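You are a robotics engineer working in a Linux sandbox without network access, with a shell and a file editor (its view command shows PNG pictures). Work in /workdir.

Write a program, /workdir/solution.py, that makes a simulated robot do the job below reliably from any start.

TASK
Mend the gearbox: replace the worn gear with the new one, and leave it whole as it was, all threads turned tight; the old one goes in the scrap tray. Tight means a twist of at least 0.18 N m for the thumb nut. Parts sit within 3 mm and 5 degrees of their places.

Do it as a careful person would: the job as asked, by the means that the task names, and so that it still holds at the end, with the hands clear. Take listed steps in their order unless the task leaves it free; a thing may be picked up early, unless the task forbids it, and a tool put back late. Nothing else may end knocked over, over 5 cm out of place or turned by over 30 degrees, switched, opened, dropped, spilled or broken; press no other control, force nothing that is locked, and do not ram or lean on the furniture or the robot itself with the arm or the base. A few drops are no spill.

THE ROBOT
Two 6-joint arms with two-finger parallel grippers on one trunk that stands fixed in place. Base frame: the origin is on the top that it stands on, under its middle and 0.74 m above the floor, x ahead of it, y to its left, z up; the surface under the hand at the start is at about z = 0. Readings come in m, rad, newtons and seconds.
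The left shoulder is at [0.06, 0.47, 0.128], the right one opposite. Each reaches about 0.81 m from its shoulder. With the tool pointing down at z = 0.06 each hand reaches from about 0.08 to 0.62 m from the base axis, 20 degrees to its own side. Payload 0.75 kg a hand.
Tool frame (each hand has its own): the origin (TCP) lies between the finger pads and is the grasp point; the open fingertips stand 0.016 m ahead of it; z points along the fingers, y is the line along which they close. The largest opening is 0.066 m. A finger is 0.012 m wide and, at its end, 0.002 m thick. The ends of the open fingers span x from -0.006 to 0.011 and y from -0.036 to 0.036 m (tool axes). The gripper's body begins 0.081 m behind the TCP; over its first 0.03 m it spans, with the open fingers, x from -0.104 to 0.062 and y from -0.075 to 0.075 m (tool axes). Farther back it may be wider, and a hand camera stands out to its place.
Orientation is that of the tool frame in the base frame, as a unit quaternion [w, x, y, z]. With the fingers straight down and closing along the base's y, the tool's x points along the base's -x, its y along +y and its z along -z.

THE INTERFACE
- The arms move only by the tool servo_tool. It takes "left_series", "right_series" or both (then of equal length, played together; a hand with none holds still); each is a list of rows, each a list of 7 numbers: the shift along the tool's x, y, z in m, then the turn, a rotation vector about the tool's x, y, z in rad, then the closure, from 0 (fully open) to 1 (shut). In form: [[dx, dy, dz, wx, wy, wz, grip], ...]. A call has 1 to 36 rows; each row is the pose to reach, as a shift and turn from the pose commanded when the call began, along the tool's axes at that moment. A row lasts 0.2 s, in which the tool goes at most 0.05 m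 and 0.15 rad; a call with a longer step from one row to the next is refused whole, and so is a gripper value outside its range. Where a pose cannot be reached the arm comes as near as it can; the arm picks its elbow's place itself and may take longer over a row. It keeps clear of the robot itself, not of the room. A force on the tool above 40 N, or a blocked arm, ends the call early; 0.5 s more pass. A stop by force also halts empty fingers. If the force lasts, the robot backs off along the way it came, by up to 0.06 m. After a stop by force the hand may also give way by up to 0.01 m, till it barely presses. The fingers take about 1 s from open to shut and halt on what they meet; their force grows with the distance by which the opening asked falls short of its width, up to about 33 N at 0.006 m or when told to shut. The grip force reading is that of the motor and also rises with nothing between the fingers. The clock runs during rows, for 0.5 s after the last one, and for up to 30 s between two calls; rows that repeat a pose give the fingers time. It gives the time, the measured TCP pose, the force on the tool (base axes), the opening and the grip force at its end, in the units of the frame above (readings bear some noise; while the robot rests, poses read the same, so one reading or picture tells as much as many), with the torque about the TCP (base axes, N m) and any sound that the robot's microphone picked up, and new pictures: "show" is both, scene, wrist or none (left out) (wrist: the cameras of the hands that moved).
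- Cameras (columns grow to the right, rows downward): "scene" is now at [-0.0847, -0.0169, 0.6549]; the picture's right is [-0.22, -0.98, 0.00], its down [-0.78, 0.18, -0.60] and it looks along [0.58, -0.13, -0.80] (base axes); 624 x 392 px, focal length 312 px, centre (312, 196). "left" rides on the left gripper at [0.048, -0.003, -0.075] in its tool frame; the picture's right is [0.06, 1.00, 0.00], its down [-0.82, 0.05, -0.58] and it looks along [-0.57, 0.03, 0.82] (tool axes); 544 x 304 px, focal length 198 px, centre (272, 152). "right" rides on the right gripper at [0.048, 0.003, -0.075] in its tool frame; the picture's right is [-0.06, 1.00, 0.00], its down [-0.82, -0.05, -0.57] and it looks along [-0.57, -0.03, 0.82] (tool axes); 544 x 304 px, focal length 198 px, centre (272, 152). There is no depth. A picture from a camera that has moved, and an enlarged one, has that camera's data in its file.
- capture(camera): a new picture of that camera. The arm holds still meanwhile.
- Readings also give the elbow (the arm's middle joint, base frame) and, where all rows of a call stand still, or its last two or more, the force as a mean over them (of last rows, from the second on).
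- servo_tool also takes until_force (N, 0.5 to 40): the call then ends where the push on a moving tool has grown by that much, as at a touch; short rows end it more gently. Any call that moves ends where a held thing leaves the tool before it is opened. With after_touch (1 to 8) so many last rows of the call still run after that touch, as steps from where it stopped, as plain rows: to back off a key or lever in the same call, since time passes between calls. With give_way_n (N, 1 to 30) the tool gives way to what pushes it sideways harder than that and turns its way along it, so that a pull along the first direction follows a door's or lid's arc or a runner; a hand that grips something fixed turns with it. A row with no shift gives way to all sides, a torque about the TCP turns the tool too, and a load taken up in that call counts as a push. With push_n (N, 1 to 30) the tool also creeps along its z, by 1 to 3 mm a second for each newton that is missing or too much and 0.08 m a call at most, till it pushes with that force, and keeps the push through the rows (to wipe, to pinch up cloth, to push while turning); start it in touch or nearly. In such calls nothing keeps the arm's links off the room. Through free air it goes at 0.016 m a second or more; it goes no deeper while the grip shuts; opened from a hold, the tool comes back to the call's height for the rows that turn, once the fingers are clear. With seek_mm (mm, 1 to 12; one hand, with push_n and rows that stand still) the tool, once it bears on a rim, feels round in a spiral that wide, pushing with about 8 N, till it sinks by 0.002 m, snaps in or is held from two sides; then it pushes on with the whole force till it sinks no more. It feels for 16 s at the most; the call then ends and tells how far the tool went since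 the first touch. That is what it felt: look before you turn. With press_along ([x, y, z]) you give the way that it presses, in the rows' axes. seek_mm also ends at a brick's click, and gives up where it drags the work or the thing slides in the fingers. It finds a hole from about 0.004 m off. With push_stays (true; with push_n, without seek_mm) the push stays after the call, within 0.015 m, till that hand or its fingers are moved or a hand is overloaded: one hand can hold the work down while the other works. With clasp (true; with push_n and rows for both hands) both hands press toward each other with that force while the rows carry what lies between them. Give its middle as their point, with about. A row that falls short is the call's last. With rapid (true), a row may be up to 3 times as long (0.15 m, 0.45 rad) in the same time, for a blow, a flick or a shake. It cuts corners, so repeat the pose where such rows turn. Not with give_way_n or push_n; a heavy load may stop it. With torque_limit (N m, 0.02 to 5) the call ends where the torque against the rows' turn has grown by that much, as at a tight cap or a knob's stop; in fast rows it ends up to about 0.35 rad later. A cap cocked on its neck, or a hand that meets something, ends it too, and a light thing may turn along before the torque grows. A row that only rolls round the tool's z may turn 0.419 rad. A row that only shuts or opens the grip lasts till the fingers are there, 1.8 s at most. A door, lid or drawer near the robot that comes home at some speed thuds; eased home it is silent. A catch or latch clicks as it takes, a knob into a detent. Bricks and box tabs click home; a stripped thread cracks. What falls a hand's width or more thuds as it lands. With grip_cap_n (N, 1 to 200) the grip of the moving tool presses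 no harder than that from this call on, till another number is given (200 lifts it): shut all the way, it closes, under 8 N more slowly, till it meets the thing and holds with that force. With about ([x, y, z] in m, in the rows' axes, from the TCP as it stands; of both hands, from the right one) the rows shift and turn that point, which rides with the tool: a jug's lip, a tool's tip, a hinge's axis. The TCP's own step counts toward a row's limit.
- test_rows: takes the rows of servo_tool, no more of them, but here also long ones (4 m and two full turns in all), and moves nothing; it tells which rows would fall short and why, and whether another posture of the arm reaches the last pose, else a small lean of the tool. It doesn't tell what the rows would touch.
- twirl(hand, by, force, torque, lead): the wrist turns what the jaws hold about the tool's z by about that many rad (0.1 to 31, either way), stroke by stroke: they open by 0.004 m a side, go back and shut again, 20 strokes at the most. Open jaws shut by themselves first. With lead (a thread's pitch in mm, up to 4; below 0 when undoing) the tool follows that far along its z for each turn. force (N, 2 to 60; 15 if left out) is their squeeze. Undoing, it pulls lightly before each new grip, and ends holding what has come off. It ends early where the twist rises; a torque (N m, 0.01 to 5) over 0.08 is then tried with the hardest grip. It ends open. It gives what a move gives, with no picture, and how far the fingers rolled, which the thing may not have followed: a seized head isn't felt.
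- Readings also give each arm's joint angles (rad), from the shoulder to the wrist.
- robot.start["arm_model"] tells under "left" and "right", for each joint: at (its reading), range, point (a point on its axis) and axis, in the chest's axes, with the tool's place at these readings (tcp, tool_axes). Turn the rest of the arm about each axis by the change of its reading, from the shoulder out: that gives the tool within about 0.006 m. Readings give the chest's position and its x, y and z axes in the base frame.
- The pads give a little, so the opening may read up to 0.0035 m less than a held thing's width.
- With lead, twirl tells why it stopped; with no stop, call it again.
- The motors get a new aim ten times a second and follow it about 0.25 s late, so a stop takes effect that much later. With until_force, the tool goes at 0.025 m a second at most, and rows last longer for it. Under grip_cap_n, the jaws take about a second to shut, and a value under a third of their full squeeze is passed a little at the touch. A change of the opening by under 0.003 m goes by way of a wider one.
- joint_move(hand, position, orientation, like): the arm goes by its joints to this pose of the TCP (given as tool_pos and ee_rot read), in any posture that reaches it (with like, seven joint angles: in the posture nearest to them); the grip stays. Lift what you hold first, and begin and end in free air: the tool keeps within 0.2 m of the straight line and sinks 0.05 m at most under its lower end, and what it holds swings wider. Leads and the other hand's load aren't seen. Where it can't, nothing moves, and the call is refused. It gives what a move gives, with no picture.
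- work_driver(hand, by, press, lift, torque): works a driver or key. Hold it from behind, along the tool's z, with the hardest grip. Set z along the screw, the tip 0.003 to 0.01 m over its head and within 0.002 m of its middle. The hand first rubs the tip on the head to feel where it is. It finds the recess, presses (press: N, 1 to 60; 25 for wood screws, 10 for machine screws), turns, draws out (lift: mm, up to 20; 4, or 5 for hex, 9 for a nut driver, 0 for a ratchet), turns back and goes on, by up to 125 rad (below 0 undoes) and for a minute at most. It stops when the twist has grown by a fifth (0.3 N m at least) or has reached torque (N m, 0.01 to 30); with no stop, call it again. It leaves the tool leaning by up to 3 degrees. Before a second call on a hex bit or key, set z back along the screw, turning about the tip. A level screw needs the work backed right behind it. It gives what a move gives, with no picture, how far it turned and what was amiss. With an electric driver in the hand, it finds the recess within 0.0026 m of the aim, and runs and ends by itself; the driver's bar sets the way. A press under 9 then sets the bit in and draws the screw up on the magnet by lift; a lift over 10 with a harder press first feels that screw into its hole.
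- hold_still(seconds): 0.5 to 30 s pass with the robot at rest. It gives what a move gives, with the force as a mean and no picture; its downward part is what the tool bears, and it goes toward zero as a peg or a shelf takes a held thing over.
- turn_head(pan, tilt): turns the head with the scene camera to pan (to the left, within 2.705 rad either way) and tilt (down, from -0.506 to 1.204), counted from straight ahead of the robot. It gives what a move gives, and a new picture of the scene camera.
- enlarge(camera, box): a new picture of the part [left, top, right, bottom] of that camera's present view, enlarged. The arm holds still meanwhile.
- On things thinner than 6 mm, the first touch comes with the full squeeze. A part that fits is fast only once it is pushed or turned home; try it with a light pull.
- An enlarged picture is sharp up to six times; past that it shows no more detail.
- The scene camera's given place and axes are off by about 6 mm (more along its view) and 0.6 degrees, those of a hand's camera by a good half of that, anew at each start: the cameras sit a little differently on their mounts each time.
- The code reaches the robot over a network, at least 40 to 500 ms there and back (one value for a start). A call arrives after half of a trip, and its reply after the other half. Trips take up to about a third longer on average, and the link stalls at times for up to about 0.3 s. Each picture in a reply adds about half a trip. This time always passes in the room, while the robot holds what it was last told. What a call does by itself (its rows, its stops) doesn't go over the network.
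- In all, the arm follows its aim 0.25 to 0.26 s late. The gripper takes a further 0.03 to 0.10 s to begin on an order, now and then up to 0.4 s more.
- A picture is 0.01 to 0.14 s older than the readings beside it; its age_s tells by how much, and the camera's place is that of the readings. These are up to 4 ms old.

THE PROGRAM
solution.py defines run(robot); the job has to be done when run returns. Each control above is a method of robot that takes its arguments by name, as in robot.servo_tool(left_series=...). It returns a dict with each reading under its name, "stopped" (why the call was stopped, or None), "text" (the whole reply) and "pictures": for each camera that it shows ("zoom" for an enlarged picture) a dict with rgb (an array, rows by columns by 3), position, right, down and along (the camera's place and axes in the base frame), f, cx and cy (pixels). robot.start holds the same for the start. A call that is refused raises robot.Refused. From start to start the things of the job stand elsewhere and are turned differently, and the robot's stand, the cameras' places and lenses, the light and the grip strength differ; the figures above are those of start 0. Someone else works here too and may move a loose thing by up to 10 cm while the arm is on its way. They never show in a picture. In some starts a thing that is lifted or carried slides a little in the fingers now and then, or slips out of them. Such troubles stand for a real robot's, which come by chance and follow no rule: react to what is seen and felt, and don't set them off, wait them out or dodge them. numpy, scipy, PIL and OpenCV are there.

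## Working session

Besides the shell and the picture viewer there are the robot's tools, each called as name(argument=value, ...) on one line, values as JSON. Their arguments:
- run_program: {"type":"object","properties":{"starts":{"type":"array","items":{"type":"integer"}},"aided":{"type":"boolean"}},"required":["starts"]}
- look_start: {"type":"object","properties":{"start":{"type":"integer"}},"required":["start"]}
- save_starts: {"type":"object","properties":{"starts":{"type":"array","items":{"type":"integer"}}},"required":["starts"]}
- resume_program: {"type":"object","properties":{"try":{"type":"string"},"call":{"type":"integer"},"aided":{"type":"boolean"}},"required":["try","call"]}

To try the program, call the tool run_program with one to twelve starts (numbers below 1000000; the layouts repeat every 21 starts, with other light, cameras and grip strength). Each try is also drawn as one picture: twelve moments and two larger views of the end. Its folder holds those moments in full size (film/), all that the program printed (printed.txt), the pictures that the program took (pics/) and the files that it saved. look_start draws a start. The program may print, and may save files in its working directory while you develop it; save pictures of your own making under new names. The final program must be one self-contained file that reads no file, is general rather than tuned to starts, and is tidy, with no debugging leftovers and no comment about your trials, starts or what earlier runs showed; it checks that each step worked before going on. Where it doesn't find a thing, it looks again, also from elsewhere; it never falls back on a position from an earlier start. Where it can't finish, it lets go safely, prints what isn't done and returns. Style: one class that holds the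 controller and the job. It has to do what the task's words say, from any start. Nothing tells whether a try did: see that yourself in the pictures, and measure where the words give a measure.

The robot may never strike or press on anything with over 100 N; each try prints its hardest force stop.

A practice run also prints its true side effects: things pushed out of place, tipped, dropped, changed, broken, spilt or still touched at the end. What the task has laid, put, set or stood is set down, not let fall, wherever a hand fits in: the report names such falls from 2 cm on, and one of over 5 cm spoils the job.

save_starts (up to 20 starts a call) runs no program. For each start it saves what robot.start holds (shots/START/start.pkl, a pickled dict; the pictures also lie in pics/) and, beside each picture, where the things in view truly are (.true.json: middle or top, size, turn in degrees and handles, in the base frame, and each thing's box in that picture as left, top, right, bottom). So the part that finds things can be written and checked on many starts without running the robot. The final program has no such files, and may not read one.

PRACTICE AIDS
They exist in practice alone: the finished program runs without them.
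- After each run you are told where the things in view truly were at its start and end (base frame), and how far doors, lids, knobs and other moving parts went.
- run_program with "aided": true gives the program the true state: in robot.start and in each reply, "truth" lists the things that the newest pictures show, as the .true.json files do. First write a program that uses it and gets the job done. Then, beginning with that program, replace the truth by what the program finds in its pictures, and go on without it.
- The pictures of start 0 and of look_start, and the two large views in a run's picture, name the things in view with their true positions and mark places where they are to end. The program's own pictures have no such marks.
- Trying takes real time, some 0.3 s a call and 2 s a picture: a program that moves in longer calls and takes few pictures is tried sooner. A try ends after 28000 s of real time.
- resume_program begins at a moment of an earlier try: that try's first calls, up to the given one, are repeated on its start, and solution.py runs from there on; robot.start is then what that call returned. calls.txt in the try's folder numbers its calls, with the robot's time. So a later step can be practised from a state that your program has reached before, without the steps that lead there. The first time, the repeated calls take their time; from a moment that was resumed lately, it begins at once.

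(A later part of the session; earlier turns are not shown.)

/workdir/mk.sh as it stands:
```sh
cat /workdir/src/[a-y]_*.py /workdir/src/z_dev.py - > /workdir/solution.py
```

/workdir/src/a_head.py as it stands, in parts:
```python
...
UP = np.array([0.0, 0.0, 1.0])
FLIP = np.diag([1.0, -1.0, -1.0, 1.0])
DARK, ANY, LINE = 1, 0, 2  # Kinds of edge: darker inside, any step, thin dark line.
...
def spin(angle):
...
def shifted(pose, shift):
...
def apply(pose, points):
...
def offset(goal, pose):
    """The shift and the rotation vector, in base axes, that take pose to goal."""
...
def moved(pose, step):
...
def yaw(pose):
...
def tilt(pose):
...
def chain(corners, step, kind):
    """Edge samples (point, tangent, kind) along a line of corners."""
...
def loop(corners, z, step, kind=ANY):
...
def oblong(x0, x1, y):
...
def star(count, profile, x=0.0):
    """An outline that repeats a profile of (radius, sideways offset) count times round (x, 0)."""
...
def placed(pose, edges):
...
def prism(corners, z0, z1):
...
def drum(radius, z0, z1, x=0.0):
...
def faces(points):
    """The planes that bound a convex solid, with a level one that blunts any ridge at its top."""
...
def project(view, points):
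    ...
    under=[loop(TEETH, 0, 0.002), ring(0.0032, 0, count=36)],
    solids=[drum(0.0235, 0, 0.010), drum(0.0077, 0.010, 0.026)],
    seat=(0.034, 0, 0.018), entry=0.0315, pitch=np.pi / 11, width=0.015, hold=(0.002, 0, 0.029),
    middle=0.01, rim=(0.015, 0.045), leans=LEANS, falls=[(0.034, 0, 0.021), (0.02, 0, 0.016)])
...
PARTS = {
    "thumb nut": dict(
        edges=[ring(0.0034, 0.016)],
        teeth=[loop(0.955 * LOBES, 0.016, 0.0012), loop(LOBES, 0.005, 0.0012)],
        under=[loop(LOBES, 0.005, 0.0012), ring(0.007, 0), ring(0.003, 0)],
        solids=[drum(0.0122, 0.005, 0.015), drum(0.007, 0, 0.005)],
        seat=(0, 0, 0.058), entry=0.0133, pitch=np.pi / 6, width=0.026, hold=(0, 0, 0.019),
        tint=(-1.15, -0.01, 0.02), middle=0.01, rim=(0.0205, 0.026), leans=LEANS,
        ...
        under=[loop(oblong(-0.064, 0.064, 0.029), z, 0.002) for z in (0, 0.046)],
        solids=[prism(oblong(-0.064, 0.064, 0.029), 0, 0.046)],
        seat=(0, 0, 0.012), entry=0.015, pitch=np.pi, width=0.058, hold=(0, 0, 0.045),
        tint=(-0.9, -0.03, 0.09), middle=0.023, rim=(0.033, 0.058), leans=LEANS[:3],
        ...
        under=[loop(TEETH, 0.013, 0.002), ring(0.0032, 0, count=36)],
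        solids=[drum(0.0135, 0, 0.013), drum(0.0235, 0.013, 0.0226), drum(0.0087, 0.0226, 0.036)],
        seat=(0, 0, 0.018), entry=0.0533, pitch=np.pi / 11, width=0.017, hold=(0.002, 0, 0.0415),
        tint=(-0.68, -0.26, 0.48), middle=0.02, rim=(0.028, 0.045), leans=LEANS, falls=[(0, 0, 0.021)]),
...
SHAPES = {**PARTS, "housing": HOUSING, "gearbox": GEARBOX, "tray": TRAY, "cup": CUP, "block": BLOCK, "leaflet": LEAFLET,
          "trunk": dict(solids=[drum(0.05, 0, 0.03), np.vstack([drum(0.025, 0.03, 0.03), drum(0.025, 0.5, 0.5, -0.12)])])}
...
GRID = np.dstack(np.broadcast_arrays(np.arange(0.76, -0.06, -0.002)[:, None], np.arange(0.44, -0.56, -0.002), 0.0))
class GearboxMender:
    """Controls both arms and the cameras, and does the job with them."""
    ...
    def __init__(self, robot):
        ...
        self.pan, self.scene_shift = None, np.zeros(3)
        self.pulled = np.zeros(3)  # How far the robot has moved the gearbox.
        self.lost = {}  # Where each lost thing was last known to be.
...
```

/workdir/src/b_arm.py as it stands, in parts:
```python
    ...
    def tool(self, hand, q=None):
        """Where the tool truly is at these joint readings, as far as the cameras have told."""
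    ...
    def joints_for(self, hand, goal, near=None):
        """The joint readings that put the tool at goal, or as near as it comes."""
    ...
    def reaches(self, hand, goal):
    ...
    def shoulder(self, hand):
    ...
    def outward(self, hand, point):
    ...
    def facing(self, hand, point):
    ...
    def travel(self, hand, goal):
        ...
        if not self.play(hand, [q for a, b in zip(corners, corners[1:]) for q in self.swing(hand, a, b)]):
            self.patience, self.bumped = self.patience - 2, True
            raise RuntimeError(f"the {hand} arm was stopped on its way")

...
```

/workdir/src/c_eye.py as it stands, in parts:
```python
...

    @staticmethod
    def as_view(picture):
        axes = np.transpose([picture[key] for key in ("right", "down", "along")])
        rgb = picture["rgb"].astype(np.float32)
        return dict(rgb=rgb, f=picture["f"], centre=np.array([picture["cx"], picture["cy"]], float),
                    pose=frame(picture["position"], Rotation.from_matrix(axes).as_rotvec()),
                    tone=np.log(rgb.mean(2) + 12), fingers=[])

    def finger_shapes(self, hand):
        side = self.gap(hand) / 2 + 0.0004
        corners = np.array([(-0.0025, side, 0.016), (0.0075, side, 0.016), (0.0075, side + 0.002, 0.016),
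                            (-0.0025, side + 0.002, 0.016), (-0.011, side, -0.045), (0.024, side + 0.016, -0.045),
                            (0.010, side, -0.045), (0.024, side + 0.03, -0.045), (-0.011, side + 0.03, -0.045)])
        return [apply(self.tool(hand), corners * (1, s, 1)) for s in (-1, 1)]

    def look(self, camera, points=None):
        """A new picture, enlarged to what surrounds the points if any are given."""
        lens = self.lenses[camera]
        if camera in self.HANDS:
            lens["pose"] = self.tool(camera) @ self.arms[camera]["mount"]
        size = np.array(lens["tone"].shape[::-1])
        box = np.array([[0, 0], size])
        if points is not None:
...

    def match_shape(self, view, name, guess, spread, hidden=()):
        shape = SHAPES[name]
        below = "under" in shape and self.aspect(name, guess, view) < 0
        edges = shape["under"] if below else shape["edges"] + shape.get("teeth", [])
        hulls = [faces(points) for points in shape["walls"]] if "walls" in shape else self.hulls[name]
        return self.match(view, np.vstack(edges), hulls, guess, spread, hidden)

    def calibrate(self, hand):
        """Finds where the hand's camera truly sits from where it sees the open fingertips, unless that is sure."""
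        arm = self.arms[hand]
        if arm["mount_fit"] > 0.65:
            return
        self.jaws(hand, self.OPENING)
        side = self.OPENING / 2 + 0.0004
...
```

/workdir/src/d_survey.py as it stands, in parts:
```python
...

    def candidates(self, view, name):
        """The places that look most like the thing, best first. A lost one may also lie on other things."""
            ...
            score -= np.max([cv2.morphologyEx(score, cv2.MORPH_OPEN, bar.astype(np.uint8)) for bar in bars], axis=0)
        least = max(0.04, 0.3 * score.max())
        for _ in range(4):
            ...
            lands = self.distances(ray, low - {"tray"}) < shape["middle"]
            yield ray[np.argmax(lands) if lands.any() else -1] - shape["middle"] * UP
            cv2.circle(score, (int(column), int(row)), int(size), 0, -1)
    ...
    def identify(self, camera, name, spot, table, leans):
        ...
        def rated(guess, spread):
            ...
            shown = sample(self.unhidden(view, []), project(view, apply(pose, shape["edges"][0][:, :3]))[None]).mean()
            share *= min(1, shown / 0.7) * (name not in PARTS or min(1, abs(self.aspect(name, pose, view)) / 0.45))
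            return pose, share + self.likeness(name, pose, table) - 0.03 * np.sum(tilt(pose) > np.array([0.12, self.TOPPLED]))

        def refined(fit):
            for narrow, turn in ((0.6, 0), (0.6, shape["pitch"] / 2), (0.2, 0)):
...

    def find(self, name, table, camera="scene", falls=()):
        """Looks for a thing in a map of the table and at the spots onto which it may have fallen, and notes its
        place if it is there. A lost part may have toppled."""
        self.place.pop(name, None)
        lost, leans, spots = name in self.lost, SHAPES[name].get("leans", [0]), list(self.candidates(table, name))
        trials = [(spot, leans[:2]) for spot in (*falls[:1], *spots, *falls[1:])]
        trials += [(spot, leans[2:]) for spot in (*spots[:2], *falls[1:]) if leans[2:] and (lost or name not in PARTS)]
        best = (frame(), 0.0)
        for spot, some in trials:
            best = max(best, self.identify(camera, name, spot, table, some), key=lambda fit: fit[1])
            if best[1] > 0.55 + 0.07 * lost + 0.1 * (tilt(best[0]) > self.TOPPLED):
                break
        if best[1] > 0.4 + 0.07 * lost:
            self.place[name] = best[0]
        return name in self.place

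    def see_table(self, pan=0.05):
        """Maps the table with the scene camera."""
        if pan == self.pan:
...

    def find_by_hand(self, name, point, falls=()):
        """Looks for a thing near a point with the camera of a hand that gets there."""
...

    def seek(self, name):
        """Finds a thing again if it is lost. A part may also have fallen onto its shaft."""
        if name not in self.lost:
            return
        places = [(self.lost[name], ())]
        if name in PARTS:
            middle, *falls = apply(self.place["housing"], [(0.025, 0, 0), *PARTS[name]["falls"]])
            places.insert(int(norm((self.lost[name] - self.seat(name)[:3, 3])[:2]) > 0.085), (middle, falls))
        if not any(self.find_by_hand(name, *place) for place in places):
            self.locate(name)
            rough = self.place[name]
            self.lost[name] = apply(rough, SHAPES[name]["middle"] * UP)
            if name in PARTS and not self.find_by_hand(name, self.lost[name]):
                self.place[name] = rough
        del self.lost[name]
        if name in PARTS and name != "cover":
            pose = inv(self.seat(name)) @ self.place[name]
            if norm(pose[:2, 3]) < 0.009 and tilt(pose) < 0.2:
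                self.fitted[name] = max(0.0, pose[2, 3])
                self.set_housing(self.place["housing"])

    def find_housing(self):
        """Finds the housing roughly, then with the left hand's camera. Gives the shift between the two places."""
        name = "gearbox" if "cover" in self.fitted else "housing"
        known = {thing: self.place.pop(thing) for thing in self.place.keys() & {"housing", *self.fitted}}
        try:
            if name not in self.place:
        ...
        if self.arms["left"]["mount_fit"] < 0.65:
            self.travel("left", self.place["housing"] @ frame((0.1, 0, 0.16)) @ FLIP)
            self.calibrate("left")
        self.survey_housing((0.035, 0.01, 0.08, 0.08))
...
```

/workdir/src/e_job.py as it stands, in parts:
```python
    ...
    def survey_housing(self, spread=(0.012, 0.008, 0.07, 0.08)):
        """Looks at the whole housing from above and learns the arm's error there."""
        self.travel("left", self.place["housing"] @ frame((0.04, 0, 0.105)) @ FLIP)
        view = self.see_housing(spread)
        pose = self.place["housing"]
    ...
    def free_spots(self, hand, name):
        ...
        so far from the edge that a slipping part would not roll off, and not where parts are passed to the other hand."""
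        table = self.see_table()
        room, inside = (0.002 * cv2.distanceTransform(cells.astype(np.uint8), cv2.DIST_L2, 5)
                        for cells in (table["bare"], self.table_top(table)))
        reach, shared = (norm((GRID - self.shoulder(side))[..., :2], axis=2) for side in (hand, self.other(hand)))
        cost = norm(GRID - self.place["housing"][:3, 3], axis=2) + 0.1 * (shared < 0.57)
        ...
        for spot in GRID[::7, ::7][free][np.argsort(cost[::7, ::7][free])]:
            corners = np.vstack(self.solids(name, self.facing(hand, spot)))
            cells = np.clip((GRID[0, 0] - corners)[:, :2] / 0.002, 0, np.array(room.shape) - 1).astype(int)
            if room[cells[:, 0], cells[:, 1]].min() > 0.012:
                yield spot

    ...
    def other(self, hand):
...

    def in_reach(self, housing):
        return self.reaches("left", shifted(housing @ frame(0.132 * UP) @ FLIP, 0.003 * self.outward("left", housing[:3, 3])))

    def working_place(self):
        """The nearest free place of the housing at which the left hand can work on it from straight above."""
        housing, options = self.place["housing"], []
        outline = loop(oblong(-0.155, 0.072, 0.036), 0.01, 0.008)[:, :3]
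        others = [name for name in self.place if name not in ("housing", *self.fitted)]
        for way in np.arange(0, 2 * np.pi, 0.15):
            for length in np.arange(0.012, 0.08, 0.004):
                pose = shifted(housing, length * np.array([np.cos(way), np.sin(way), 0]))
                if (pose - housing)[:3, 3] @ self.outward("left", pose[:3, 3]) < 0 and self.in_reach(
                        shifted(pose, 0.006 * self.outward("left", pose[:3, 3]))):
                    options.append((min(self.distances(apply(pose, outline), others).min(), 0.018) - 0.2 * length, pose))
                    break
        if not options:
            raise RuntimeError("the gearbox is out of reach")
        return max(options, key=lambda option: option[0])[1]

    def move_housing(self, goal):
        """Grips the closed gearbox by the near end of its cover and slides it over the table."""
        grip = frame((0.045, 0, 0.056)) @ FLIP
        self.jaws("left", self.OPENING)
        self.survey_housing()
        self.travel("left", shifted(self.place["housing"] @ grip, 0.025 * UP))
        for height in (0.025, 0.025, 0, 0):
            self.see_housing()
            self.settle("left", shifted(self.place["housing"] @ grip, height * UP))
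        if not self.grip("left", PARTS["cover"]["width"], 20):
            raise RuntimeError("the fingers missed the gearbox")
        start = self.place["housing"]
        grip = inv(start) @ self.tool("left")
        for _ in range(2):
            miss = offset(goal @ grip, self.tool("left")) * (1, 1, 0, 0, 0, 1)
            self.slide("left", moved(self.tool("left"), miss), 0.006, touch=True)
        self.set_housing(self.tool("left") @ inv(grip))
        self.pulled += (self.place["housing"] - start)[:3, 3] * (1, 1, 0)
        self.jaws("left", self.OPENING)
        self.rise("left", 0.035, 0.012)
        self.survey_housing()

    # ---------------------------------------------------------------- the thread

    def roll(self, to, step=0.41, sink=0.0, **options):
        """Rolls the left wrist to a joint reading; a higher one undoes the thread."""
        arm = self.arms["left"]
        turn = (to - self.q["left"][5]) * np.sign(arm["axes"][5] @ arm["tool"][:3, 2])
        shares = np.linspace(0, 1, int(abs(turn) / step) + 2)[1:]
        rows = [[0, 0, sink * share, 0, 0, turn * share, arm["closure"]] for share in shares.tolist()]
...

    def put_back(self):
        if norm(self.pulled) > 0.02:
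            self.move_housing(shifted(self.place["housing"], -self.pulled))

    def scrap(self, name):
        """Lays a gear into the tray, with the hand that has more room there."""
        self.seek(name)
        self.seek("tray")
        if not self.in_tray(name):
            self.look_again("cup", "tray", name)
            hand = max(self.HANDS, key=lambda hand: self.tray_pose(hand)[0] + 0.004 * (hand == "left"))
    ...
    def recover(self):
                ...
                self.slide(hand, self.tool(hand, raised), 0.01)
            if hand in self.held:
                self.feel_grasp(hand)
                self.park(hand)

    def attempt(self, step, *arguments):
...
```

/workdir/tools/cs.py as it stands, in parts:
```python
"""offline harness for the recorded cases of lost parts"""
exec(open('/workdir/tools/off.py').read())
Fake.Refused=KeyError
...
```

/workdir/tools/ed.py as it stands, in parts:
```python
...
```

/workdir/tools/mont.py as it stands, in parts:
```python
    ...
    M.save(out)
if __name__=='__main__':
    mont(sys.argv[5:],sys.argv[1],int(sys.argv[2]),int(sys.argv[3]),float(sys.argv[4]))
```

```bash
cd /workdir && cat > /tmp/k4.py <<'EOF'
exec(open('/workdir/tools/cs.py').read())
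import inspect,textwrap
src=open('/workdir/src/d_survey.py').read()
import re
m=re.search(r'^    def candidates\(.*?(?=^    @|^    def )',src,re.S|re.M).group(0).replace('yield ray[np.argmax(lands) if lands.any() else -1] - shape["middle"] * UP','yield ray[np.argmax(lands) if lands.any() else -1] - shape["middle"] * UP, score[row,column]')
exec(textwrap.dedent(m)); Off.candidates=candidates
for run in ('030','031','038'):
    for f in cases(run):
        s=Off(f)
        if s.case['camera']!='scene' or not s.true: continue
        s.place.pop(s.name,None); t=s.map_table(s.view)
        print(tag(f),s.name[:6],np.round(s.tc[2],3),s.true['tilt'],' | '.join(f'{sc:.2f} z{p[2]*1e3:.0f} d{norm((p-s.tc)[:2])*1e3:.0f}' for p,sc in s.candidates(t,s.name)))
EOF
python3 /tmp/k4.py
```

```text
42:0122 thumb  0.072 0 0.09 z47 d78 | 0.07 z72 d5 | 0.06 z54 d74 | 0.04 z55 d79
42:0167 thumb  -0.732 180 0.09 z47 d1025 | 0.07 z51 d1005 | 0.04 z10 d1039
42:0302 cover 0.035 0 0.25 z50 d32 | 0.12 z48 d49
42:0416 double 0.018 0 0.23 z-0 d1
42:0587 worn g 0.041 85 0.16 z5 d140 | 0.09 z51 d11 | 0.05 z4 d165
42:0756 new ge 0.013 0 0.23 z-0 d14 | 0.09 z-0 d34 | 0.07 z-0 d127
42:0806 new ge 0.014 134 0.19 z-0 d15 | 0.11 z-0 d31 | 0.09 z2 d151 | 0.09 z-0 d147
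42:0854 new ge 0.013 0 0.36 z-0 d10
56:0117 thumb  0.072 0 0.09 z72 d5 | 0.07 z47 d77 | 0.04 z-0 d192
56:0162 thumb  0.008 180 0.06 z24 d106
56:0231 cover 0.035 0 0.29 z54 d32 | 0.14 z52 d47
56:0345 double 0.036 0 0.15 z-0 d105
59:0121 thumb  0.066 0 0.09 z67 d14 | 0.08 z26 d79
59:0169 thumb  0.008 0 0.31 z58 d55
59:0233 cover 0.043 17 0.35 z10 d41 | 0.21 z50 d18
59:0290 cover 0.035 0 0.23 z50 d34 | 0.12 z49 d45
59:0357 double 0.018 137 0.38 z-0 d4
59:0551 worn g 0.013 0 0.31 z-0 d12 | 0.14 z10 d209
59:0603 worn g 0.019 17 0.34 z-0 d7
59:0672 new ge 0.02 21 0.26 z-0 d15 | 0.12 z-0 d50 | 0.09 z-0 d127 | 0.08 z-0 d90
59:0720 new ge 0.015 133 0.20 z-0 d2 | 0.09 z-0 d44 | 0.08 z-0 d110 | 0.08 z-0 d158
59:0762 new ge 0.014 134 0.24 z-0 d6 | 0.11 z-0 d41 | 0.08 z-0 d71 | 0.08 z-0 d103
59:0852 new ge 0.014 134 0.24 z-0 d3 | 0.11 z-0 d43 | 0.08 z-0 d76 | 0.08 z-0 d101
81:0113 thumb  0.008 0 0.08 z52 d105 | 0.05 z55 d90 | 0.05 z57 d32
81:0169 thumb  0.066 0 0.20 z57 d5 | 0.09 z44 d74
81:0236 cover 0.035 0 0.28 z53 d30 | 0.13 z54 d48
81:0283 cover 0.043 17 0.40 z9 d34 | 0.23 z71 d25
81:0346 double 0.036 0 0.16 z49 d24
81:0391 double -0.722 137 
81:0531 worn g 0.013 0 0.25 z-0 d2 | 0.12 z10 d157
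81:0580 worn g 0.013 0 0.37 z-0 d8
81:0644 new ge 0.041 91 0.09 z-0 d103 | 0.09 z10 d60 | 0.08 z-0 d201 | 0.07 z-0 d129
24:0158 thumb  0.071 90 0.06 z58 d33 | 0.05 z55 d73 | 0.05 z-0 d84 | 0.04 z47 d97
24:0424 worn g 0.014 134 0.13 z9 d210 | 0.04 z9 d218
24:0633 new ge 0.014 134 0.13 z-0 d13 | 0.09 z-0 d166 | 0.08 z-0 d127 | 0.07 z-0 d39
31:0110 thumb  0.071 93 0.17 z57 d15 | 0.08 z40 d92 | 0.06 z71 d35 | 0.06 z55 d83
31:0211 thumb  0.066 180 0.09 z47 d76 | 0.05 z50 d73 | 0.05 z55 d88
32:0147 thumb  0.066 180 0.10 z18 d111 | 0.07 z42 d109
32:0560 worn g 0.014 127 0.17 z-0 d73 | 0.10 z9 d222
32:0904 new ge 0.014 134 0.12 z1 d114 | 0.09 z11 d78 | 0.07 z1 d36 | 0.06 z-0 d77
33:0111 thumb  0.066 0 0.22 z58 d4 | 0.07 z26 d81
33:0163 thumb  0.071 90 0.07 z32 d91 | 0.06 z39 d89 | 0.04 z58 d17
33:0418 double 0.021 51 0.07 z5 d13
33:0733 new ge 0.015 134 0.21 z-0 d11 | 0.09 z-0 d145 | 0.09 z-0 d38 | 0.09 z-0 d52
49:0050 thumb  0.013 90 0.19 z-0 d24 | 0.11 z-0 d30 | 0.07 z46 d218 | 0.06 z-0 d326
```

```bash
cd /workdir && cat > /tmp/k5.py <<'EOF'
import os; os.environ['OMP_NUM_THREADS']=os.environ['OPENBLAS_NUM_THREADS']='1'
exec(open('/workdir/tools/cs.py').read().replace("/workdir/tools/off.py",os.environ.get('OFF','/workdir/tools/off.py')))
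cv2.setNumThreads(1)
from multiprocessing import Pool
def one(key):
    run,st,n=key.split(':'); f=f'/workdir/runs/{run}_start{st}/case_{int(n):04d}.pkl'
    s=Off(f); t0=time.time(); s.place.pop(s.name,None); table=s.map_table(s.view); got=[]
    old=s.identify
    def idf(*a):
        r=old(*a); got.append(r); return r
    s.identify=idf
    falls=()
    if s.case['camera']!='scene' and norm((s.lost[s.name]-s.seat(s.name)[:3,3])[:2])<.085 and os.environ.get('FALLS'): falls=list(apply(s.place['housing'],PARTS[s.name]['falls']))
    ok=s.find(s.name,table,'x',falls)
    if not got: return f'{key} {s.name} none',None
    p,sc=max(got,key=lambda r:r[1]); c=apply(p,np.ptp(np.vstack(PARTS[s.name]['solids'])[:,2])/2*UP)
    v=s.look(0,drum(.04,-.02,.03)+s.tc); sh=PARTS[s.name]
    im=overlay(v,np.vstack(sh['edges']+sh['teeth']+sh['under']),p,s.hulls[s.name],.7)
    return f"{key} {s.name} {s.case['camera']} true tilt {s.true['tilt']} z {s.tc[2]:.3f} -> {ok} {sc:.2f} tilt {np.degrees(tilt(p)):.0f} asp {s.aspect(s.name,p,s.view):.2f} err {((c-s.tc)*1e3).round(0)} {time.time()-t0:.0f}s  all {[round(float(g[1]),2) for g in got]}",label(im,key+f' {sc:.2f}')
if __name__=='__main__':
    ims=[]
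    with Pool(2) as P:
        for t,im in P.imap(one,sys.argv[1:]):
            print(t,flush=True)
            if im is not None: ims.append(im)
    sheet(ims,4)
EOF
exec_py() { python3 - ; }
python3 - <<'EOF'
exec(open('/workdir/tools/ed.py').read())
sub(H,'''    solids=[drum(0.0235, 0, 0.010), drum(0.0077, 0.010, 0.026)],
''','''    flanks=[(0.0231, 0, 0.010), (0.0076, 0.010, 0.026)],
    solids=[drum(0.0235, 0, 0.010), drum(0.0077, 0.010, 0.026)],
''')
sub(H,'''        solids=[drum(0.0122, 0.005, 0.015), drum(0.007, 0, 0.005)],
''','''        flanks=[(0.0131, 0.005, 0.0155), (0.007, 0, 0.005)],
        solids=[drum(0.0122, 0.005, 0.015), drum(0.007, 0, 0.005)],
''')
sub(H,'''        solids=[prism(oblong(-0.064, 0.064, 0.029), 0, 0.046)],
''','''        flanks=[],
        solids=[prism(oblong(-0.064, 0.064, 0.029), 0, 0.046)],
''')
sub(H,'''        solids=[drum(0.0135, 0, 0.013), drum(0.0235, 0.013, 0.0226), drum(0.0087, 0.0226, 0.036)],
''','''        flanks=[(0.0133, 0, 0.013), (0.0231, 0.013, 0.0226), (0.0085, 0.0226, 0.036)],
        solids=[drum(0.0135, 0, 0.013), drum(0.0235, 0.013, 0.0226), drum(0.0087, 0.0226, 0.036)],
''')
method(C,'match_shape','''
    def match_shape(self, view, name, guess, spread, hidden=()):
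        shape = SHAPES[name]
        aspect = self.aspect(name, guess, view) if name in PARTS else 1
        edges = shape["under"] if aspect < 0 else shape["edges"] + shape.get("teeth", [])
        if abs(aspect) < 0.35:
            side = spin(np.arctan2(*apply(inv(guess), view["pose"][:3, 3])[1::-1]))
            edges = shape["under"] + shape["edges"] + shape["teeth"] + [
                placed(side, chain([(0, y, low), (0, y, high)], 0.0008, ANY))
                for radius, low, high in shape["flanks"] for y in (-radius, radius)]
        hulls = [faces(points) for points in shape["walls"]] if "walls" in shape else self.hulls[name]
        return self.match(view, np.vstack(edges), hulls, guess, spread, hidden)
''')
sub(S,''' * (name not in PARTS or min(1, abs(self.aspect(name, pose, view)) / 0.45))''','')
EOF
time python3 /tmp/k5.py 038:49:129 031:24:151 031:31:103 031:33:157 030:42:573 030:81:630 031:31:821 030:59:706
```

```text
038:49:129 thumb nut left true tilt 90 z 0.013 -> False 0.36 tilt 86 asp -0.06 err [ 15. -10.   4.] 40s  all [-0.02, 0.28, 0.26, 0.36, 0.23]
031:24:151 thumb nut left true tilt 90 z 0.071 -> False 0.34 tilt 74 asp -0.03 err [-29.  64.  -8.] 44s  all [0.25, 0.25, 0.26, 0.34, 0.21]
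031:31:103 thumb nut left true tilt 93 z 0.071 -> False 0.33 tilt 33 asp 0.65 err [-10.  34. -20.] 43s  all [0.33, 0.25, 0.23, 0.33, 0.25]
031:33:157 thumb nut left true tilt 90 z 0.071 -> True 0.51 tilt 70 asp 0.03 err [ -7.  48. -23.] 35s  all [0.26, 0.2, 0.51, 0.36]
030:42:573 worn gear left true tilt 85 z 0.041 -> False 0.34 tilt 121 asp -0.06 err [-18.  11.   4.] 17s  all [0.28, 0.34]
030:81:630 new gear left true tilt 91 z 0.041 -> True 0.68 tilt 109 asp -0.05 err [-37.  50. -10.] 39s  all [0.21, 0.02, -0.01, 0.05, 0.68, 0.05]
031:31:821 worn gear left true tilt 90 z 0.024 -> True 0.89 tilt 70 asp -0.05 err [-2. 10.  1.] 17s  all [0.27, 0.89]
030:59:706 new gear left true tilt 133 z 0.015 -> True 0.80 tilt 133 asp -0.33 err [-1.  2.  0.] 20s  all [0.29, 0.07, 0.23, 0.42, 0.8]
real	2m16.251s
user	4m7.974s
sys	0m8.182s
```

View /tmp/m.png

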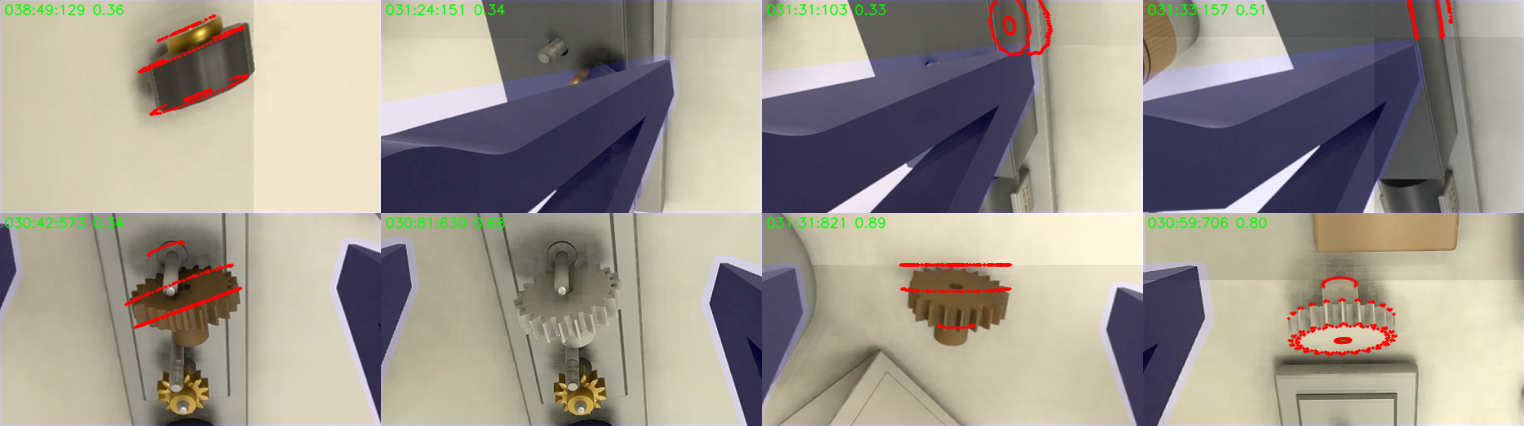

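```bash
cd /workdir && python3 - <<'EOF'
exec(open('/workdir/tools/ed.py').read())
method(C,'match_shape','''
    @staticmethod
    def silhouette(view, name, pose):
        """Edge samples along the outline of a round part as a camera sees it."""
        drums = [prism(star(32, [(radius, 0)]), low, high) for radius, low, high in PARTS[name]["flanks"]]
        outlines, rows = [ConvexHull(project(view, apply(pose, points))) for points in drums], []
        for points, outline in zip(drums, outlines):
            corners = points[outline.vertices[::-1]]
            edges = chain([*corners, corners[0]], 0.0012, ANY if name == "new gear" else DARK)
            pixels = np.c_[project(view, apply(pose, edges[:, :3])), np.ones(len(edges))]
            rows.append(edges[np.all([(pixels @ other.equations.T).max(1) > 2 for other in outlines if other != outline], 0)])
        return np.vstack(rows)

    def match_shape(self, view, name, guess, spread, hidden=()):
        shape = SHAPES[name]
        aspect = self.aspect(name, guess, view) if name in PARTS else 1
        if abs(aspect) < 0.3 and "flanks" in shape:
            return self.match(view, self.silhouette(view, name, guess), None, guess, spread, hidden)
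        edges = shape["under"] if aspect < 0 else shape["edges"] + shape.get("teeth", [])
        hulls = [faces(points) for points in shape["walls"]] if "walls" in shape else self.hulls[name]
        return self.match(view, np.vstack(edges), hulls, guess, spread, hidden)
''')
sub(H,'''        flanks=[],
''','')
sub(S,'''            share *= min(1, shown / 0.7)
''','''            share *= min(1, shown / 0.7)
            if name in PARTS and (abs(self.aspect(name, guess, view)) > 0.3 or "flanks" not in shape):
                share *= min(1, abs(self.aspect(name, pose, view)) / 0.35)
''')
s=open('/tmp/k5.py').read()
s=s.replace("im=overlay(v,np.vstack(sh['edges']+sh['teeth']+sh['under']),p,s.hulls[s.name],.7)","im=overlay(v,np.vstack(sh['edges']+sh['teeth']+sh['under']),p,s.hulls[s.name],.7) if abs(s.aspect(s.name,p,v))>.3 or s.name=='cover' else overlay(v,s.silhouette(v,s.name,p),p,None,.7)")
open('/tmp/k5.py','w').write(s)
EOF
time python3 /tmp/k5.py 038:49:129 038:49:50 038:49:57 031:33:157 030:42:573 030:81:630 031:31:821 030:59:706
```

```text
038:49:129 thumb nut left true tilt 90 z 0.013 -> True 0.53 tilt 86 asp 0.21 err [ 22. -12.  -2.] 35s  all [-0.02, 0.25, 0.19, 0.53, 0.25]
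038:49:50 thumb nut scene true tilt 90 z 0.013 -> False 0.46 tilt 88 asp -0.02 err [ 14. -14.  -2.] 36s  all [0.25, 0.25, 0.32, 0.18, 0.46, 0.39]
038:49:57 thumb nut scene true tilt 90 z 0.013 -> False 0.32 tilt 123 asp -0.57 err [ 15. -14.   1.] 37s  all [-0.05, -0.06, 0.3, 0.32, 0.25]
031:33:157 thumb nut left true tilt 90 z 0.071 -> False 0.39 tilt 86 asp 0.33 err [ -8.  50. -16.] 33s  all [0.26, 0.2, 0.39, 0.17]
030:42:573 worn gear left true tilt 85 z 0.041 -> False 0.37 tilt 39 asp 0.32 err [-2.  1.  6.] 16s  all [0.28, 0.37]
030:81:630 new gear left true tilt 91 z 0.041 -> True 0.61 tilt 95 asp -0.03 err [-10.  38. -29.] 46s  all [0.21, 0.02, -0.01, 0.05, 0.61, 0.05]
031:31:821 worn gear left true tilt 90 z 0.024 -> True 0.61 tilt 90 asp -0.43 err [-1. -1. -3.] 15s  all [0.27, 0.61]
030:59:706 new gear left true tilt 133 z 0.015 -> True 0.75 tilt 133 asp -0.33 err [-1.  2.  0.] 19s  all [0.29, 0.07, 0.23, 0.42, 0.75]<string>:11: RuntimeWarning: invalid value encountered in power
<string>:11: RuntimeWarning: invalid value encountered in cast
<string>:11: RuntimeWarning: invalid value encountered in power
<string>:11: RuntimeWarning: invalid value encountered in cast

real	2m1.383s
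user	3m48.426s
sys	0m8.849s
```

View /tmp/m.png

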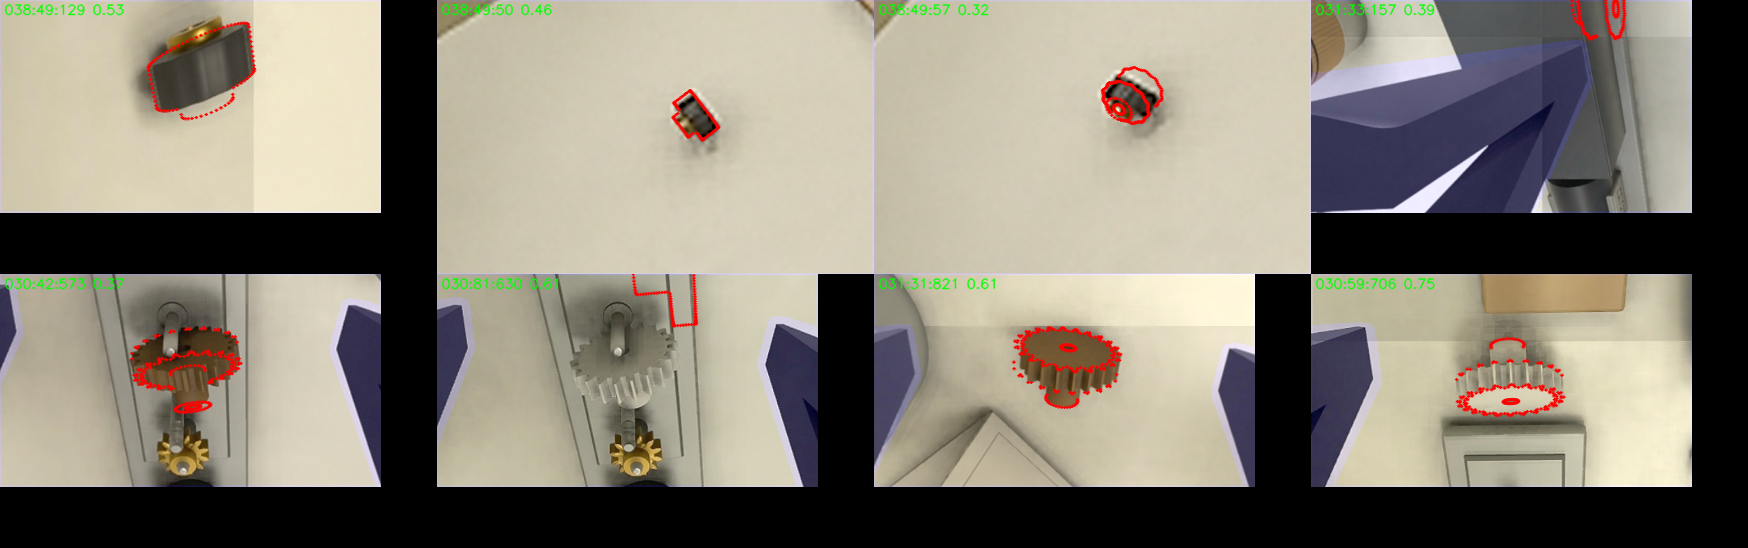

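```bash
cd /workdir && cat > /tmp/k6.py <<'EOF'
exec(open('/workdir/tools/cs.py').read())
s=Off('/workdir/runs/038_start49/case_0129.pkl'); name=s.name; s.place.pop(name,None); table=s.map_table(s.view)
spot=next(s.candidates(table,name)); print(spot)
view=s.look(0,drum(1.3*.0122+.025,0,.015)+spot); ims=[]
for g in s.resting_poses(name,spot,np.pi/2):
    p,sh=s.match_shape(view,name,g,(.0094,.005,.35,.35))
    print(round(s.aspect(name,g,view),2),'->',round(s.aspect(name,p,view),2),round(sh,2),round(s.likeness(name,p,table),2),(p[:3,3]*1e3).round(0),round(np.degrees(tilt(p))))
    ims.append(overlay(view,s.silhouette(view,name,p),p,None,.7))
sheet(ims,4)
EOF
python3 /tmp/k6.py 2>/dev/null
```

```text
[ 0.197   0.2033 -0.    ]
0.07 -> 0.24 0.6 -0.3 [191. 214.   8.] 70
-0.16 -> -0.11 0.54 -0.0 [191. 214.  10.] 89
-0.29 -> -0.02 0.15 -0.0 [182. 201.   9.] 75
-0.26 -> -0.05 0.45 -0.0 [181. 198.   8.] 79
-0.07 -> -0.26 0.25 -0.0 [197. 197.  16.] 106
0.16 -> 0.19 0.49 -0.3 [204. 200.  10.] 87
0.29 -> 0.31 0.24 -0.3 [203. 203.  11.] 84
0.26 -> 0.05 0.29 -0.0 [197. 212.  12.] 102
```

View /tmp/m.png

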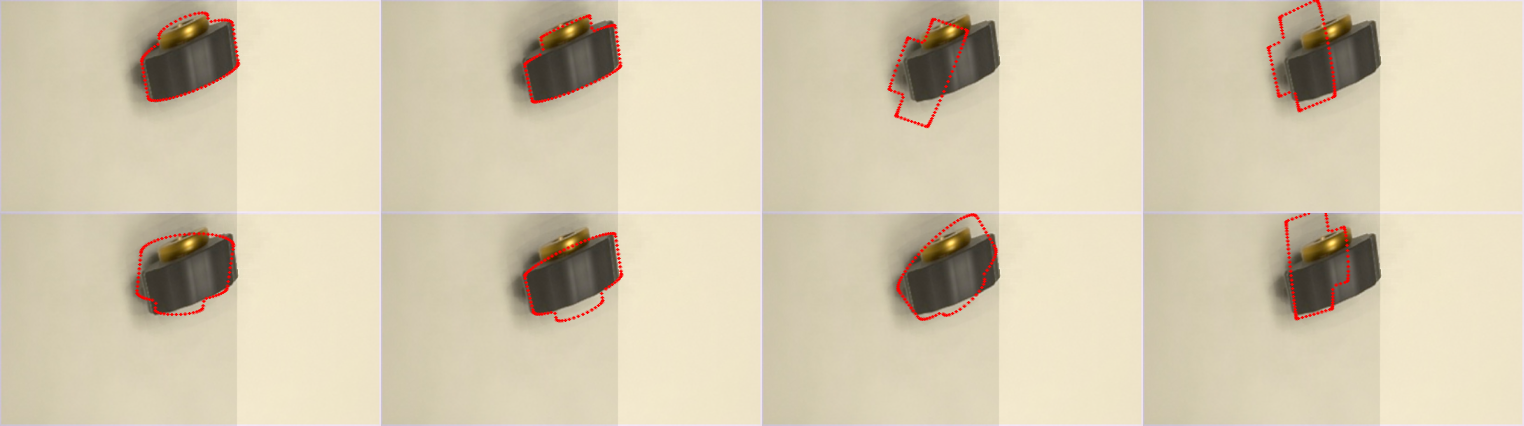

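```bash
cd /workdir && cp /tmp/src_v6/*.py src/ && python3 - <<'EOF'
exec(open('/workdir/tools/ed.py').read())
# ---- seeking
sub(S,'''    def candidates(self, view, name):''','''    def candidates(self, view, name, least=0.04):''')
sub(S,'''        least = max(0.04, 0.3 * score.max())''','''        least = max(least, 0.3 * score.max())''')
method(S,'find','''
    def find(self, name, table, camera="scene", falls=()):
        """Looks for a thing in a map of the table and at the spots onto which it may have fallen; a lost part may
        have toppled. If it is there, notes its place and tells how well it fits."""
        self.place.pop(name, None)
        lost, leans, spots = name in self.lost, SHAPES[name].get("leans", [0]), list(self.candidates(table, name))
        trials = [(spot, leans[:2]) for spot in (*falls[:1], *spots, *falls[1:])]
        trials += [(spot, leans[2:]) for spot in (*spots[:2], *falls[1:]) if leans[2:] and (lost or name not in PARTS)]
        best = (frame(), 0.0)
        for spot, some in trials:
            best = max(best, self.identify(camera, name, spot, table, some), key=lambda fit: fit[1])
            if best[1] > 0.55 + 0.07 * lost + 0.1 * (tilt(best[0]) > self.TOPPLED):
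                break
        if best[1] < 0.4 + 0.07 * lost:
            return 0.0
        self.place[name] = best[0]
        return best[1]
''')
method(S,'find_by_hand','''
    def find_by_hand(self, name, point, falls=(), sides=((0, 0.04),)):
        """Looks for a thing near a point with the camera of a hand that gets there, from one side after the other
        until it is seen well. Each side is a turn about the point and a distance from it."""
        hand, fits = "left" if norm((point - self.shoulder("left"))[:2]) < 0.66 else "right", []
        self.make_way(hand)
        self.jaws(hand, self.OPENING)
        for turn, back in sides:
            spot = apply(self.facing(hand, point * (1, 1, 0)) @ spin(turn), (back, 0, 0.1))
            spot -= max(0, norm((spot - self.shoulder(hand))[:2]) - 0.51) * self.outward(hand, spot)
            low = self.joints_for(hand, frame(spot, np.arctan2(*(spot - point)[1::-1]) * UP) @ FLIP)
            above = max((self.lifted(hand, low, height) for height in (0.14, 0.2, 0.25, 0.3)),
                        key=lambda q: min(self.clearance(hand, q), 0.015))
            self.travel(hand, self.tool(hand, above))
            self.calibrate(hand)
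            fits.append((self.find(name, self.map_table(self.look(hand)), hand, falls), self.place.get(name)))
            if fits[-1][0] > 0.62:
                break
        share, pose = max(fits, key=lambda fit: fit[0])
        if share:
            self.place[name] = pose
        return share
''')
method(S,'seek','''
    def seek(self, name):
        """Finds a thing again if it is lost. A part may have rolled away, or have fallen onto the housing."""
        if name not in self.lost:
            return
        places, all_round = [(self.lost[name], ())], ((0, 0.09), (1.05, 0.11), (-1.05, 0.11))
        if name in PARTS:
            self.make_way()
            self.place.pop(name, None)
            middle, *falls = apply(self.place["housing"], [(0.025, 0, 0), *PARTS[name]["falls"]])
            places.insert(int(norm((self.lost[name] - self.seat(name)[:3, 3])[:2]) > 0.085), (middle, falls))
            spots = list(self.candidates(self.see_table(), name, 0.12))
            places = [(spot, (), all_round) for spot in spots[:1] if spot[2] < 0.003] + places
        if not any(self.find_by_hand(name, *place) for place in places):
            self.locate(name)
            rough = self.place[name]
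            self.lost[name] = apply(rough, SHAPES[name]["middle"] * UP)
            if name in PARTS and not self.find_by_hand(name, self.lost[name], (), all_round):
                self.place[name] = rough
        del self.lost[name]
        if name in PARTS and name != "cover":
            pose = inv(self.seat(name)) @ self.place[name]
            if norm(pose[:2, 3]) < 0.009 and tilt(pose) < 0.2:
                self.fitted[name] = max(0.0, pose[2, 3])
                self.set_housing(self.place["housing"])
''')
# ---- a stop because the load has slipped out is no bump
sub(B,'''            self.patience, self.bumped = self.patience - 2, True
''','''            if hand in self.held:
                self.feel_grasp(hand)
            self.patience, self.bumped = self.patience - 2, True
''')
# ---- leaning for reach
method(B,'lifted','''
    def stretched(self, hand, pose):
        """The tool's pose, leaned as far as its reach demands."""
        for lean in np.arange(0, 1.3, 0.1):
            goal = self.leaned(hand, pose, lean)
            if self.reaches(hand, goal):
                break
        return goal

    def lifted(self, hand, q, height):
        """The joint readings with the tool raised to a height."""
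        pose = self.tool(hand, q)
        if height <= pose[2, 3]:
            return q
        return self.joints_for(hand, self.stretched(hand, shifted(pose, (height - pose[2, 3]) * UP)), q)
''')
sub(J,'''        self.travel("left", self.place["housing"] @ frame((0.04, 0, 0.105)) @ FLIP)
''','''        self.travel("left", self.stretched("left", self.place["housing"] @ frame((0.04, 0, 0.105)) @ FLIP))
''')
sub(S,'''            self.travel("left", self.place["housing"] @ frame((0.1, 0, 0.16)) @ FLIP)
''','''            self.travel("left", self.stretched("left", self.place["housing"] @ frame((0.1, 0, 0.16)) @ FLIP))
''')
# ---- sliding the housing
sub(J,'''        table = self.see_table()
        room, inside = (0.002 * cv2.distanceTransform(cells.astype(np.uint8), cv2.DIST_L2, 5)
                        for cells in (table["bare"], self.table_top(table)))
''','''        table = self.see_table()
        room, inside = depth_in(table["bare"]), depth_in(self.table_top(table))
''')
sub(J,'''            corners = np.vstack(self.solids(name, self.facing(hand, spot)))
            cells = np.clip((GRID[0, 0] - corners)[:, :2] / 0.002, 0, np.array(room.shape) - 1).astype(int)
            if room[cells[:, 0], cells[:, 1]].min() > 0.012:
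''','''            if room[cells_at(np.vstack(self.solids(name, self.facing(hand, spot))))].min() > 0.012:
''')
sub(H,'''

TEETH = ''','''

def cells_at(points):
    """The rows and the columns of the cells of the table's plane that lie under these points."""
    return tuple(np.clip((GRID[0, 0] - points)[:, :2] / 0.002, 0, np.subtract(GRID.shape[:2], 1)).astype(int).T)


def depth_in(cells):
    """How far each cell of the table's plane lies inside a set of cells."""
    return 0.002 * cv2.distanceTransform(cells.astype(np.uint8), cv2.DIST_L2, 5)


TEETH = ''')
method(J,'in_reach','''
    def in_reach(self, housing, spare=0.003):
        """Tells whether the left hand can work on the housing from straight above."""
        return self.reaches("left", shifted(housing @ frame(0.132 * UP) @ FLIP, spare * self.outward("left", housing[:3, 3])))

    def slide_way(self, goal):
        """The housing's poses on its way to goal: it goes sideways where it is farthest off, else along its length."""
        far, near = sorted((self.place["housing"], goal), key=lambda pose: -norm(pose[:3, 3] - self.shoulder("left")))
        return [self.place["housing"], shifted(near, near[:3, 0] * ((far - near)[:3, 3] @ near[:3, 0])), goal]
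''')
method(J,'working_place','''
    def working_place(self):
        """A place in reach to which the housing slides on a short way, clear of things and of the table's edge."""
        self.make_way()
        housing, inside, options = self.place["housing"], depth_in(self.table_top(self.see_table())), []
        outline = np.vstack([loop(oblong(-0.155, 0.072, 0.036), 0.004, 0.008), loop(oblong(-0.064, 0.064, 0.029), 0.058, 0.008)])
        others = self.place.keys() - {"housing", *self.fitted}
        for way in np.arange(-1.4, 1.4, 0.04):
            step = -apply(spin(way), self.outward("left", housing[:3, 3]))
            for length in np.arange(0.012, 0.2, 0.003):
                goal = shifted(housing, length * step)
                if self.in_reach(goal, 0.01):
                    start, corner, _ = self.slide_way(goal)
                    swept = np.vstack([apply(pose, outline[:, :3]) for pose in
                                       (*np.linspace(start, corner, 6)[1:], *np.linspace(corner, goal, 8))])
                    room = min(self.distances(swept, others).min(), inside[cells_at(swept)].min() / 2 - 0.02, 0.018)
                    options.append((room - 0.1 * length, goal))
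                    break
        if not options:
            raise RuntimeError("the gearbox is out of reach")
        return max(options, key=lambda option: option[0])[1]
''')
method(J,'move_housing','''
    def move_housing(self, goal):
        """Grips the closed gearbox by the near end of its cover and slides it over the table."""
        self.jaws("left", self.OPENING)
        self.survey_housing()
        for lean in np.arange(0, 0.7, 0.05):
            grip = frame((0.045, 0, 0.056)) @ FLIP @ self.PADS @ frame(turn=(0, -lean, 0)) @ inv(self.PADS)
            if all(self.reaches("left", shifted(pose @ grip, 0.06 * UP)) for pose in self.slide_way(goal)):
                break
        self.travel("left", shifted(self.place["housing"] @ grip, 0.025 * UP))
        for height in (0.025, 0.025, 0, 0):
            self.see_housing()
            self.settle("left", shifted(self.place["housing"] @ grip, height * UP))
        if not self.grip("left", PARTS["cover"]["width"], 25):
            raise RuntimeError("the fingers missed the gearbox")
        start, corner, _ = self.slide_way(goal)
        grip = inv(start) @ self.tool("left")
        for pose in (corner, corner, goal, goal):
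            miss = offset(pose @ grip, self.tool("left")) * (1, 1, 0, 0, 0, 1)
            self.slide("left", moved(self.tool("left"), miss), 0.006, touch=True)
        end = self.tool("left") @ inv(grip)
        self.set_housing(frame((*end[:2, 3], 0), yaw(end) * UP))
        self.jaws("left", self.OPENING)
        self.rise("left", 0.035, 0.012)
        try:
            self.survey_housing((0.012, 0.008, 0.07, 0.2))
        finally:
            self.pulled = self.place["housing"] @ inv(start) @ self.pulled
''')
method(J,'put_back','''
    def put_back(self):
        """Slides the gearbox back if it was moved by much."""
        for _ in range(4):
            goal = inv(self.pulled) @ self.place["housing"]
            if norm(offset(goal, self.place["housing"]) * (1, 1, 0, 0, 0, 0.1)) < 0.02:
                return
            self.move_housing(goal)
        raise RuntimeError("the gearbox does not slide back")
''')
sub(H,'''        self.pulled = np.zeros(3)  # How far the robot has moved the gearbox.''','''        self.pulled = frame()  # How the robot has moved the gearbox.''')
EOF
cat > /tmp/k7.py <<'EOF'
exec(open('/workdir/tools/off.py').read())
for n in (67,109,28):
    st=pickle.load(open(f'/workdir/shots/{n}/start.pkl','rb'))
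    r=Fake(st); r.Refused=KeyError; s=GearboxMender(r)
    s.look=lambda cam,points=None: s.lenses['scene']
    t=s.map_table(s.lenses['scene']); s.see_table=lambda: t; s.make_way=lambda: None
    for name in ('leaflet','gearbox','block','cup','new gear'): s.find(name,t)
    print(n,list(s.place))
    h=s.place.pop('gearbox',None)
    if h is None: continue
    h=frame((*h[:2,3],0),yaw(h)*UP); s.set_housing(h); t0=time.time(); g=s.working_place(); print('goal',(inv(h)@g)[:2,3],time.time()-t0,[(inv(h)@p)[:2,3] for p in s.slide_way(g)])
    for lean in np.arange(0, 0.7, 0.05):
        grip = frame((0.045, 0, 0.056)) @ FLIP @ s.PADS @ frame(turn=(0, -lean, 0)) @ inv(s.PADS)
        if all(s.reaches("left", shifted(pose @ grip, 0.06 * UP)) for pose in s.slide_way(g)): break
    print('lean',lean,(h@grip)[:3,2],{k:(inv(g)@s.place[k])[:2,3] for k in ('block','cup','new gear') if k in s.place})
    s.set_housing(g); print('back',[(inv(h)@p)[:2,3] for p in s.slide_way(h)])
EOF
python3 /tmp/k7.py
```

```text
67 ['trunk', 'leaflet', 'gearbox', 'block', 'cup', 'new gear']
goal [0.1035 0.0607] 0.35186266899108887 [array([0., 0.]), array([0.    , 0.0607]), array([0.1035, 0.0607])]
lean 0.2 [ 0.1403 -0.1406 -0.9801] {'block': array([ 0.0543, -0.0776]), 'cup': array([-0.0903,  0.0745]), 'new gear': array([ 0.0745, -0.1066])}
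back [array([0.1035, 0.0607]), array([0.    , 0.0607]), array([0., 0.])]
109 ['trunk', 'leaflet', 'gearbox', 'block', 'cup', 'new gear']
goal [0.0912 0.0578] 0.3419985771179199 [array([0., 0.]), array([0.    , 0.0578]), array([0.0912, 0.0578])]
lean 0.15000000000000002 [ 0.1047 -0.1066 -0.9888] {'block': array([ 0.0681, -0.0816]), 'cup': array([-0.0806,  0.08  ]), 'new gear': array([-0.2373, -0.1412])}
back [array([0.0912, 0.0578]), array([0.    , 0.0578]), array([0., 0.])]
28 ['trunk', 'leaflet', 'gearbox', 'block', 'cup', 'new gear']
goal [ 0.0266 -0.0138] 0.38098669052124023 [array([-0.,  0.]), array([ 0.    , -0.0138]), array([ 0.0266, -0.0138])]
lean 0.0 [ 0.  0. -1.] {'block': array([ 0.1301, -0.0097]), 'cup': array([-0.0141,  0.1494]), 'new gear': array([0.1848, 0.0599])}
back [array([ 0.0266, -0.0138]), array([ 0.    , -0.0138]), array([-0.,  0.])]
```

```bash
cd /workdir && sh mk.sh < tools/full.txt && python3 -c "import solution" && echo built
```

```text
built
```

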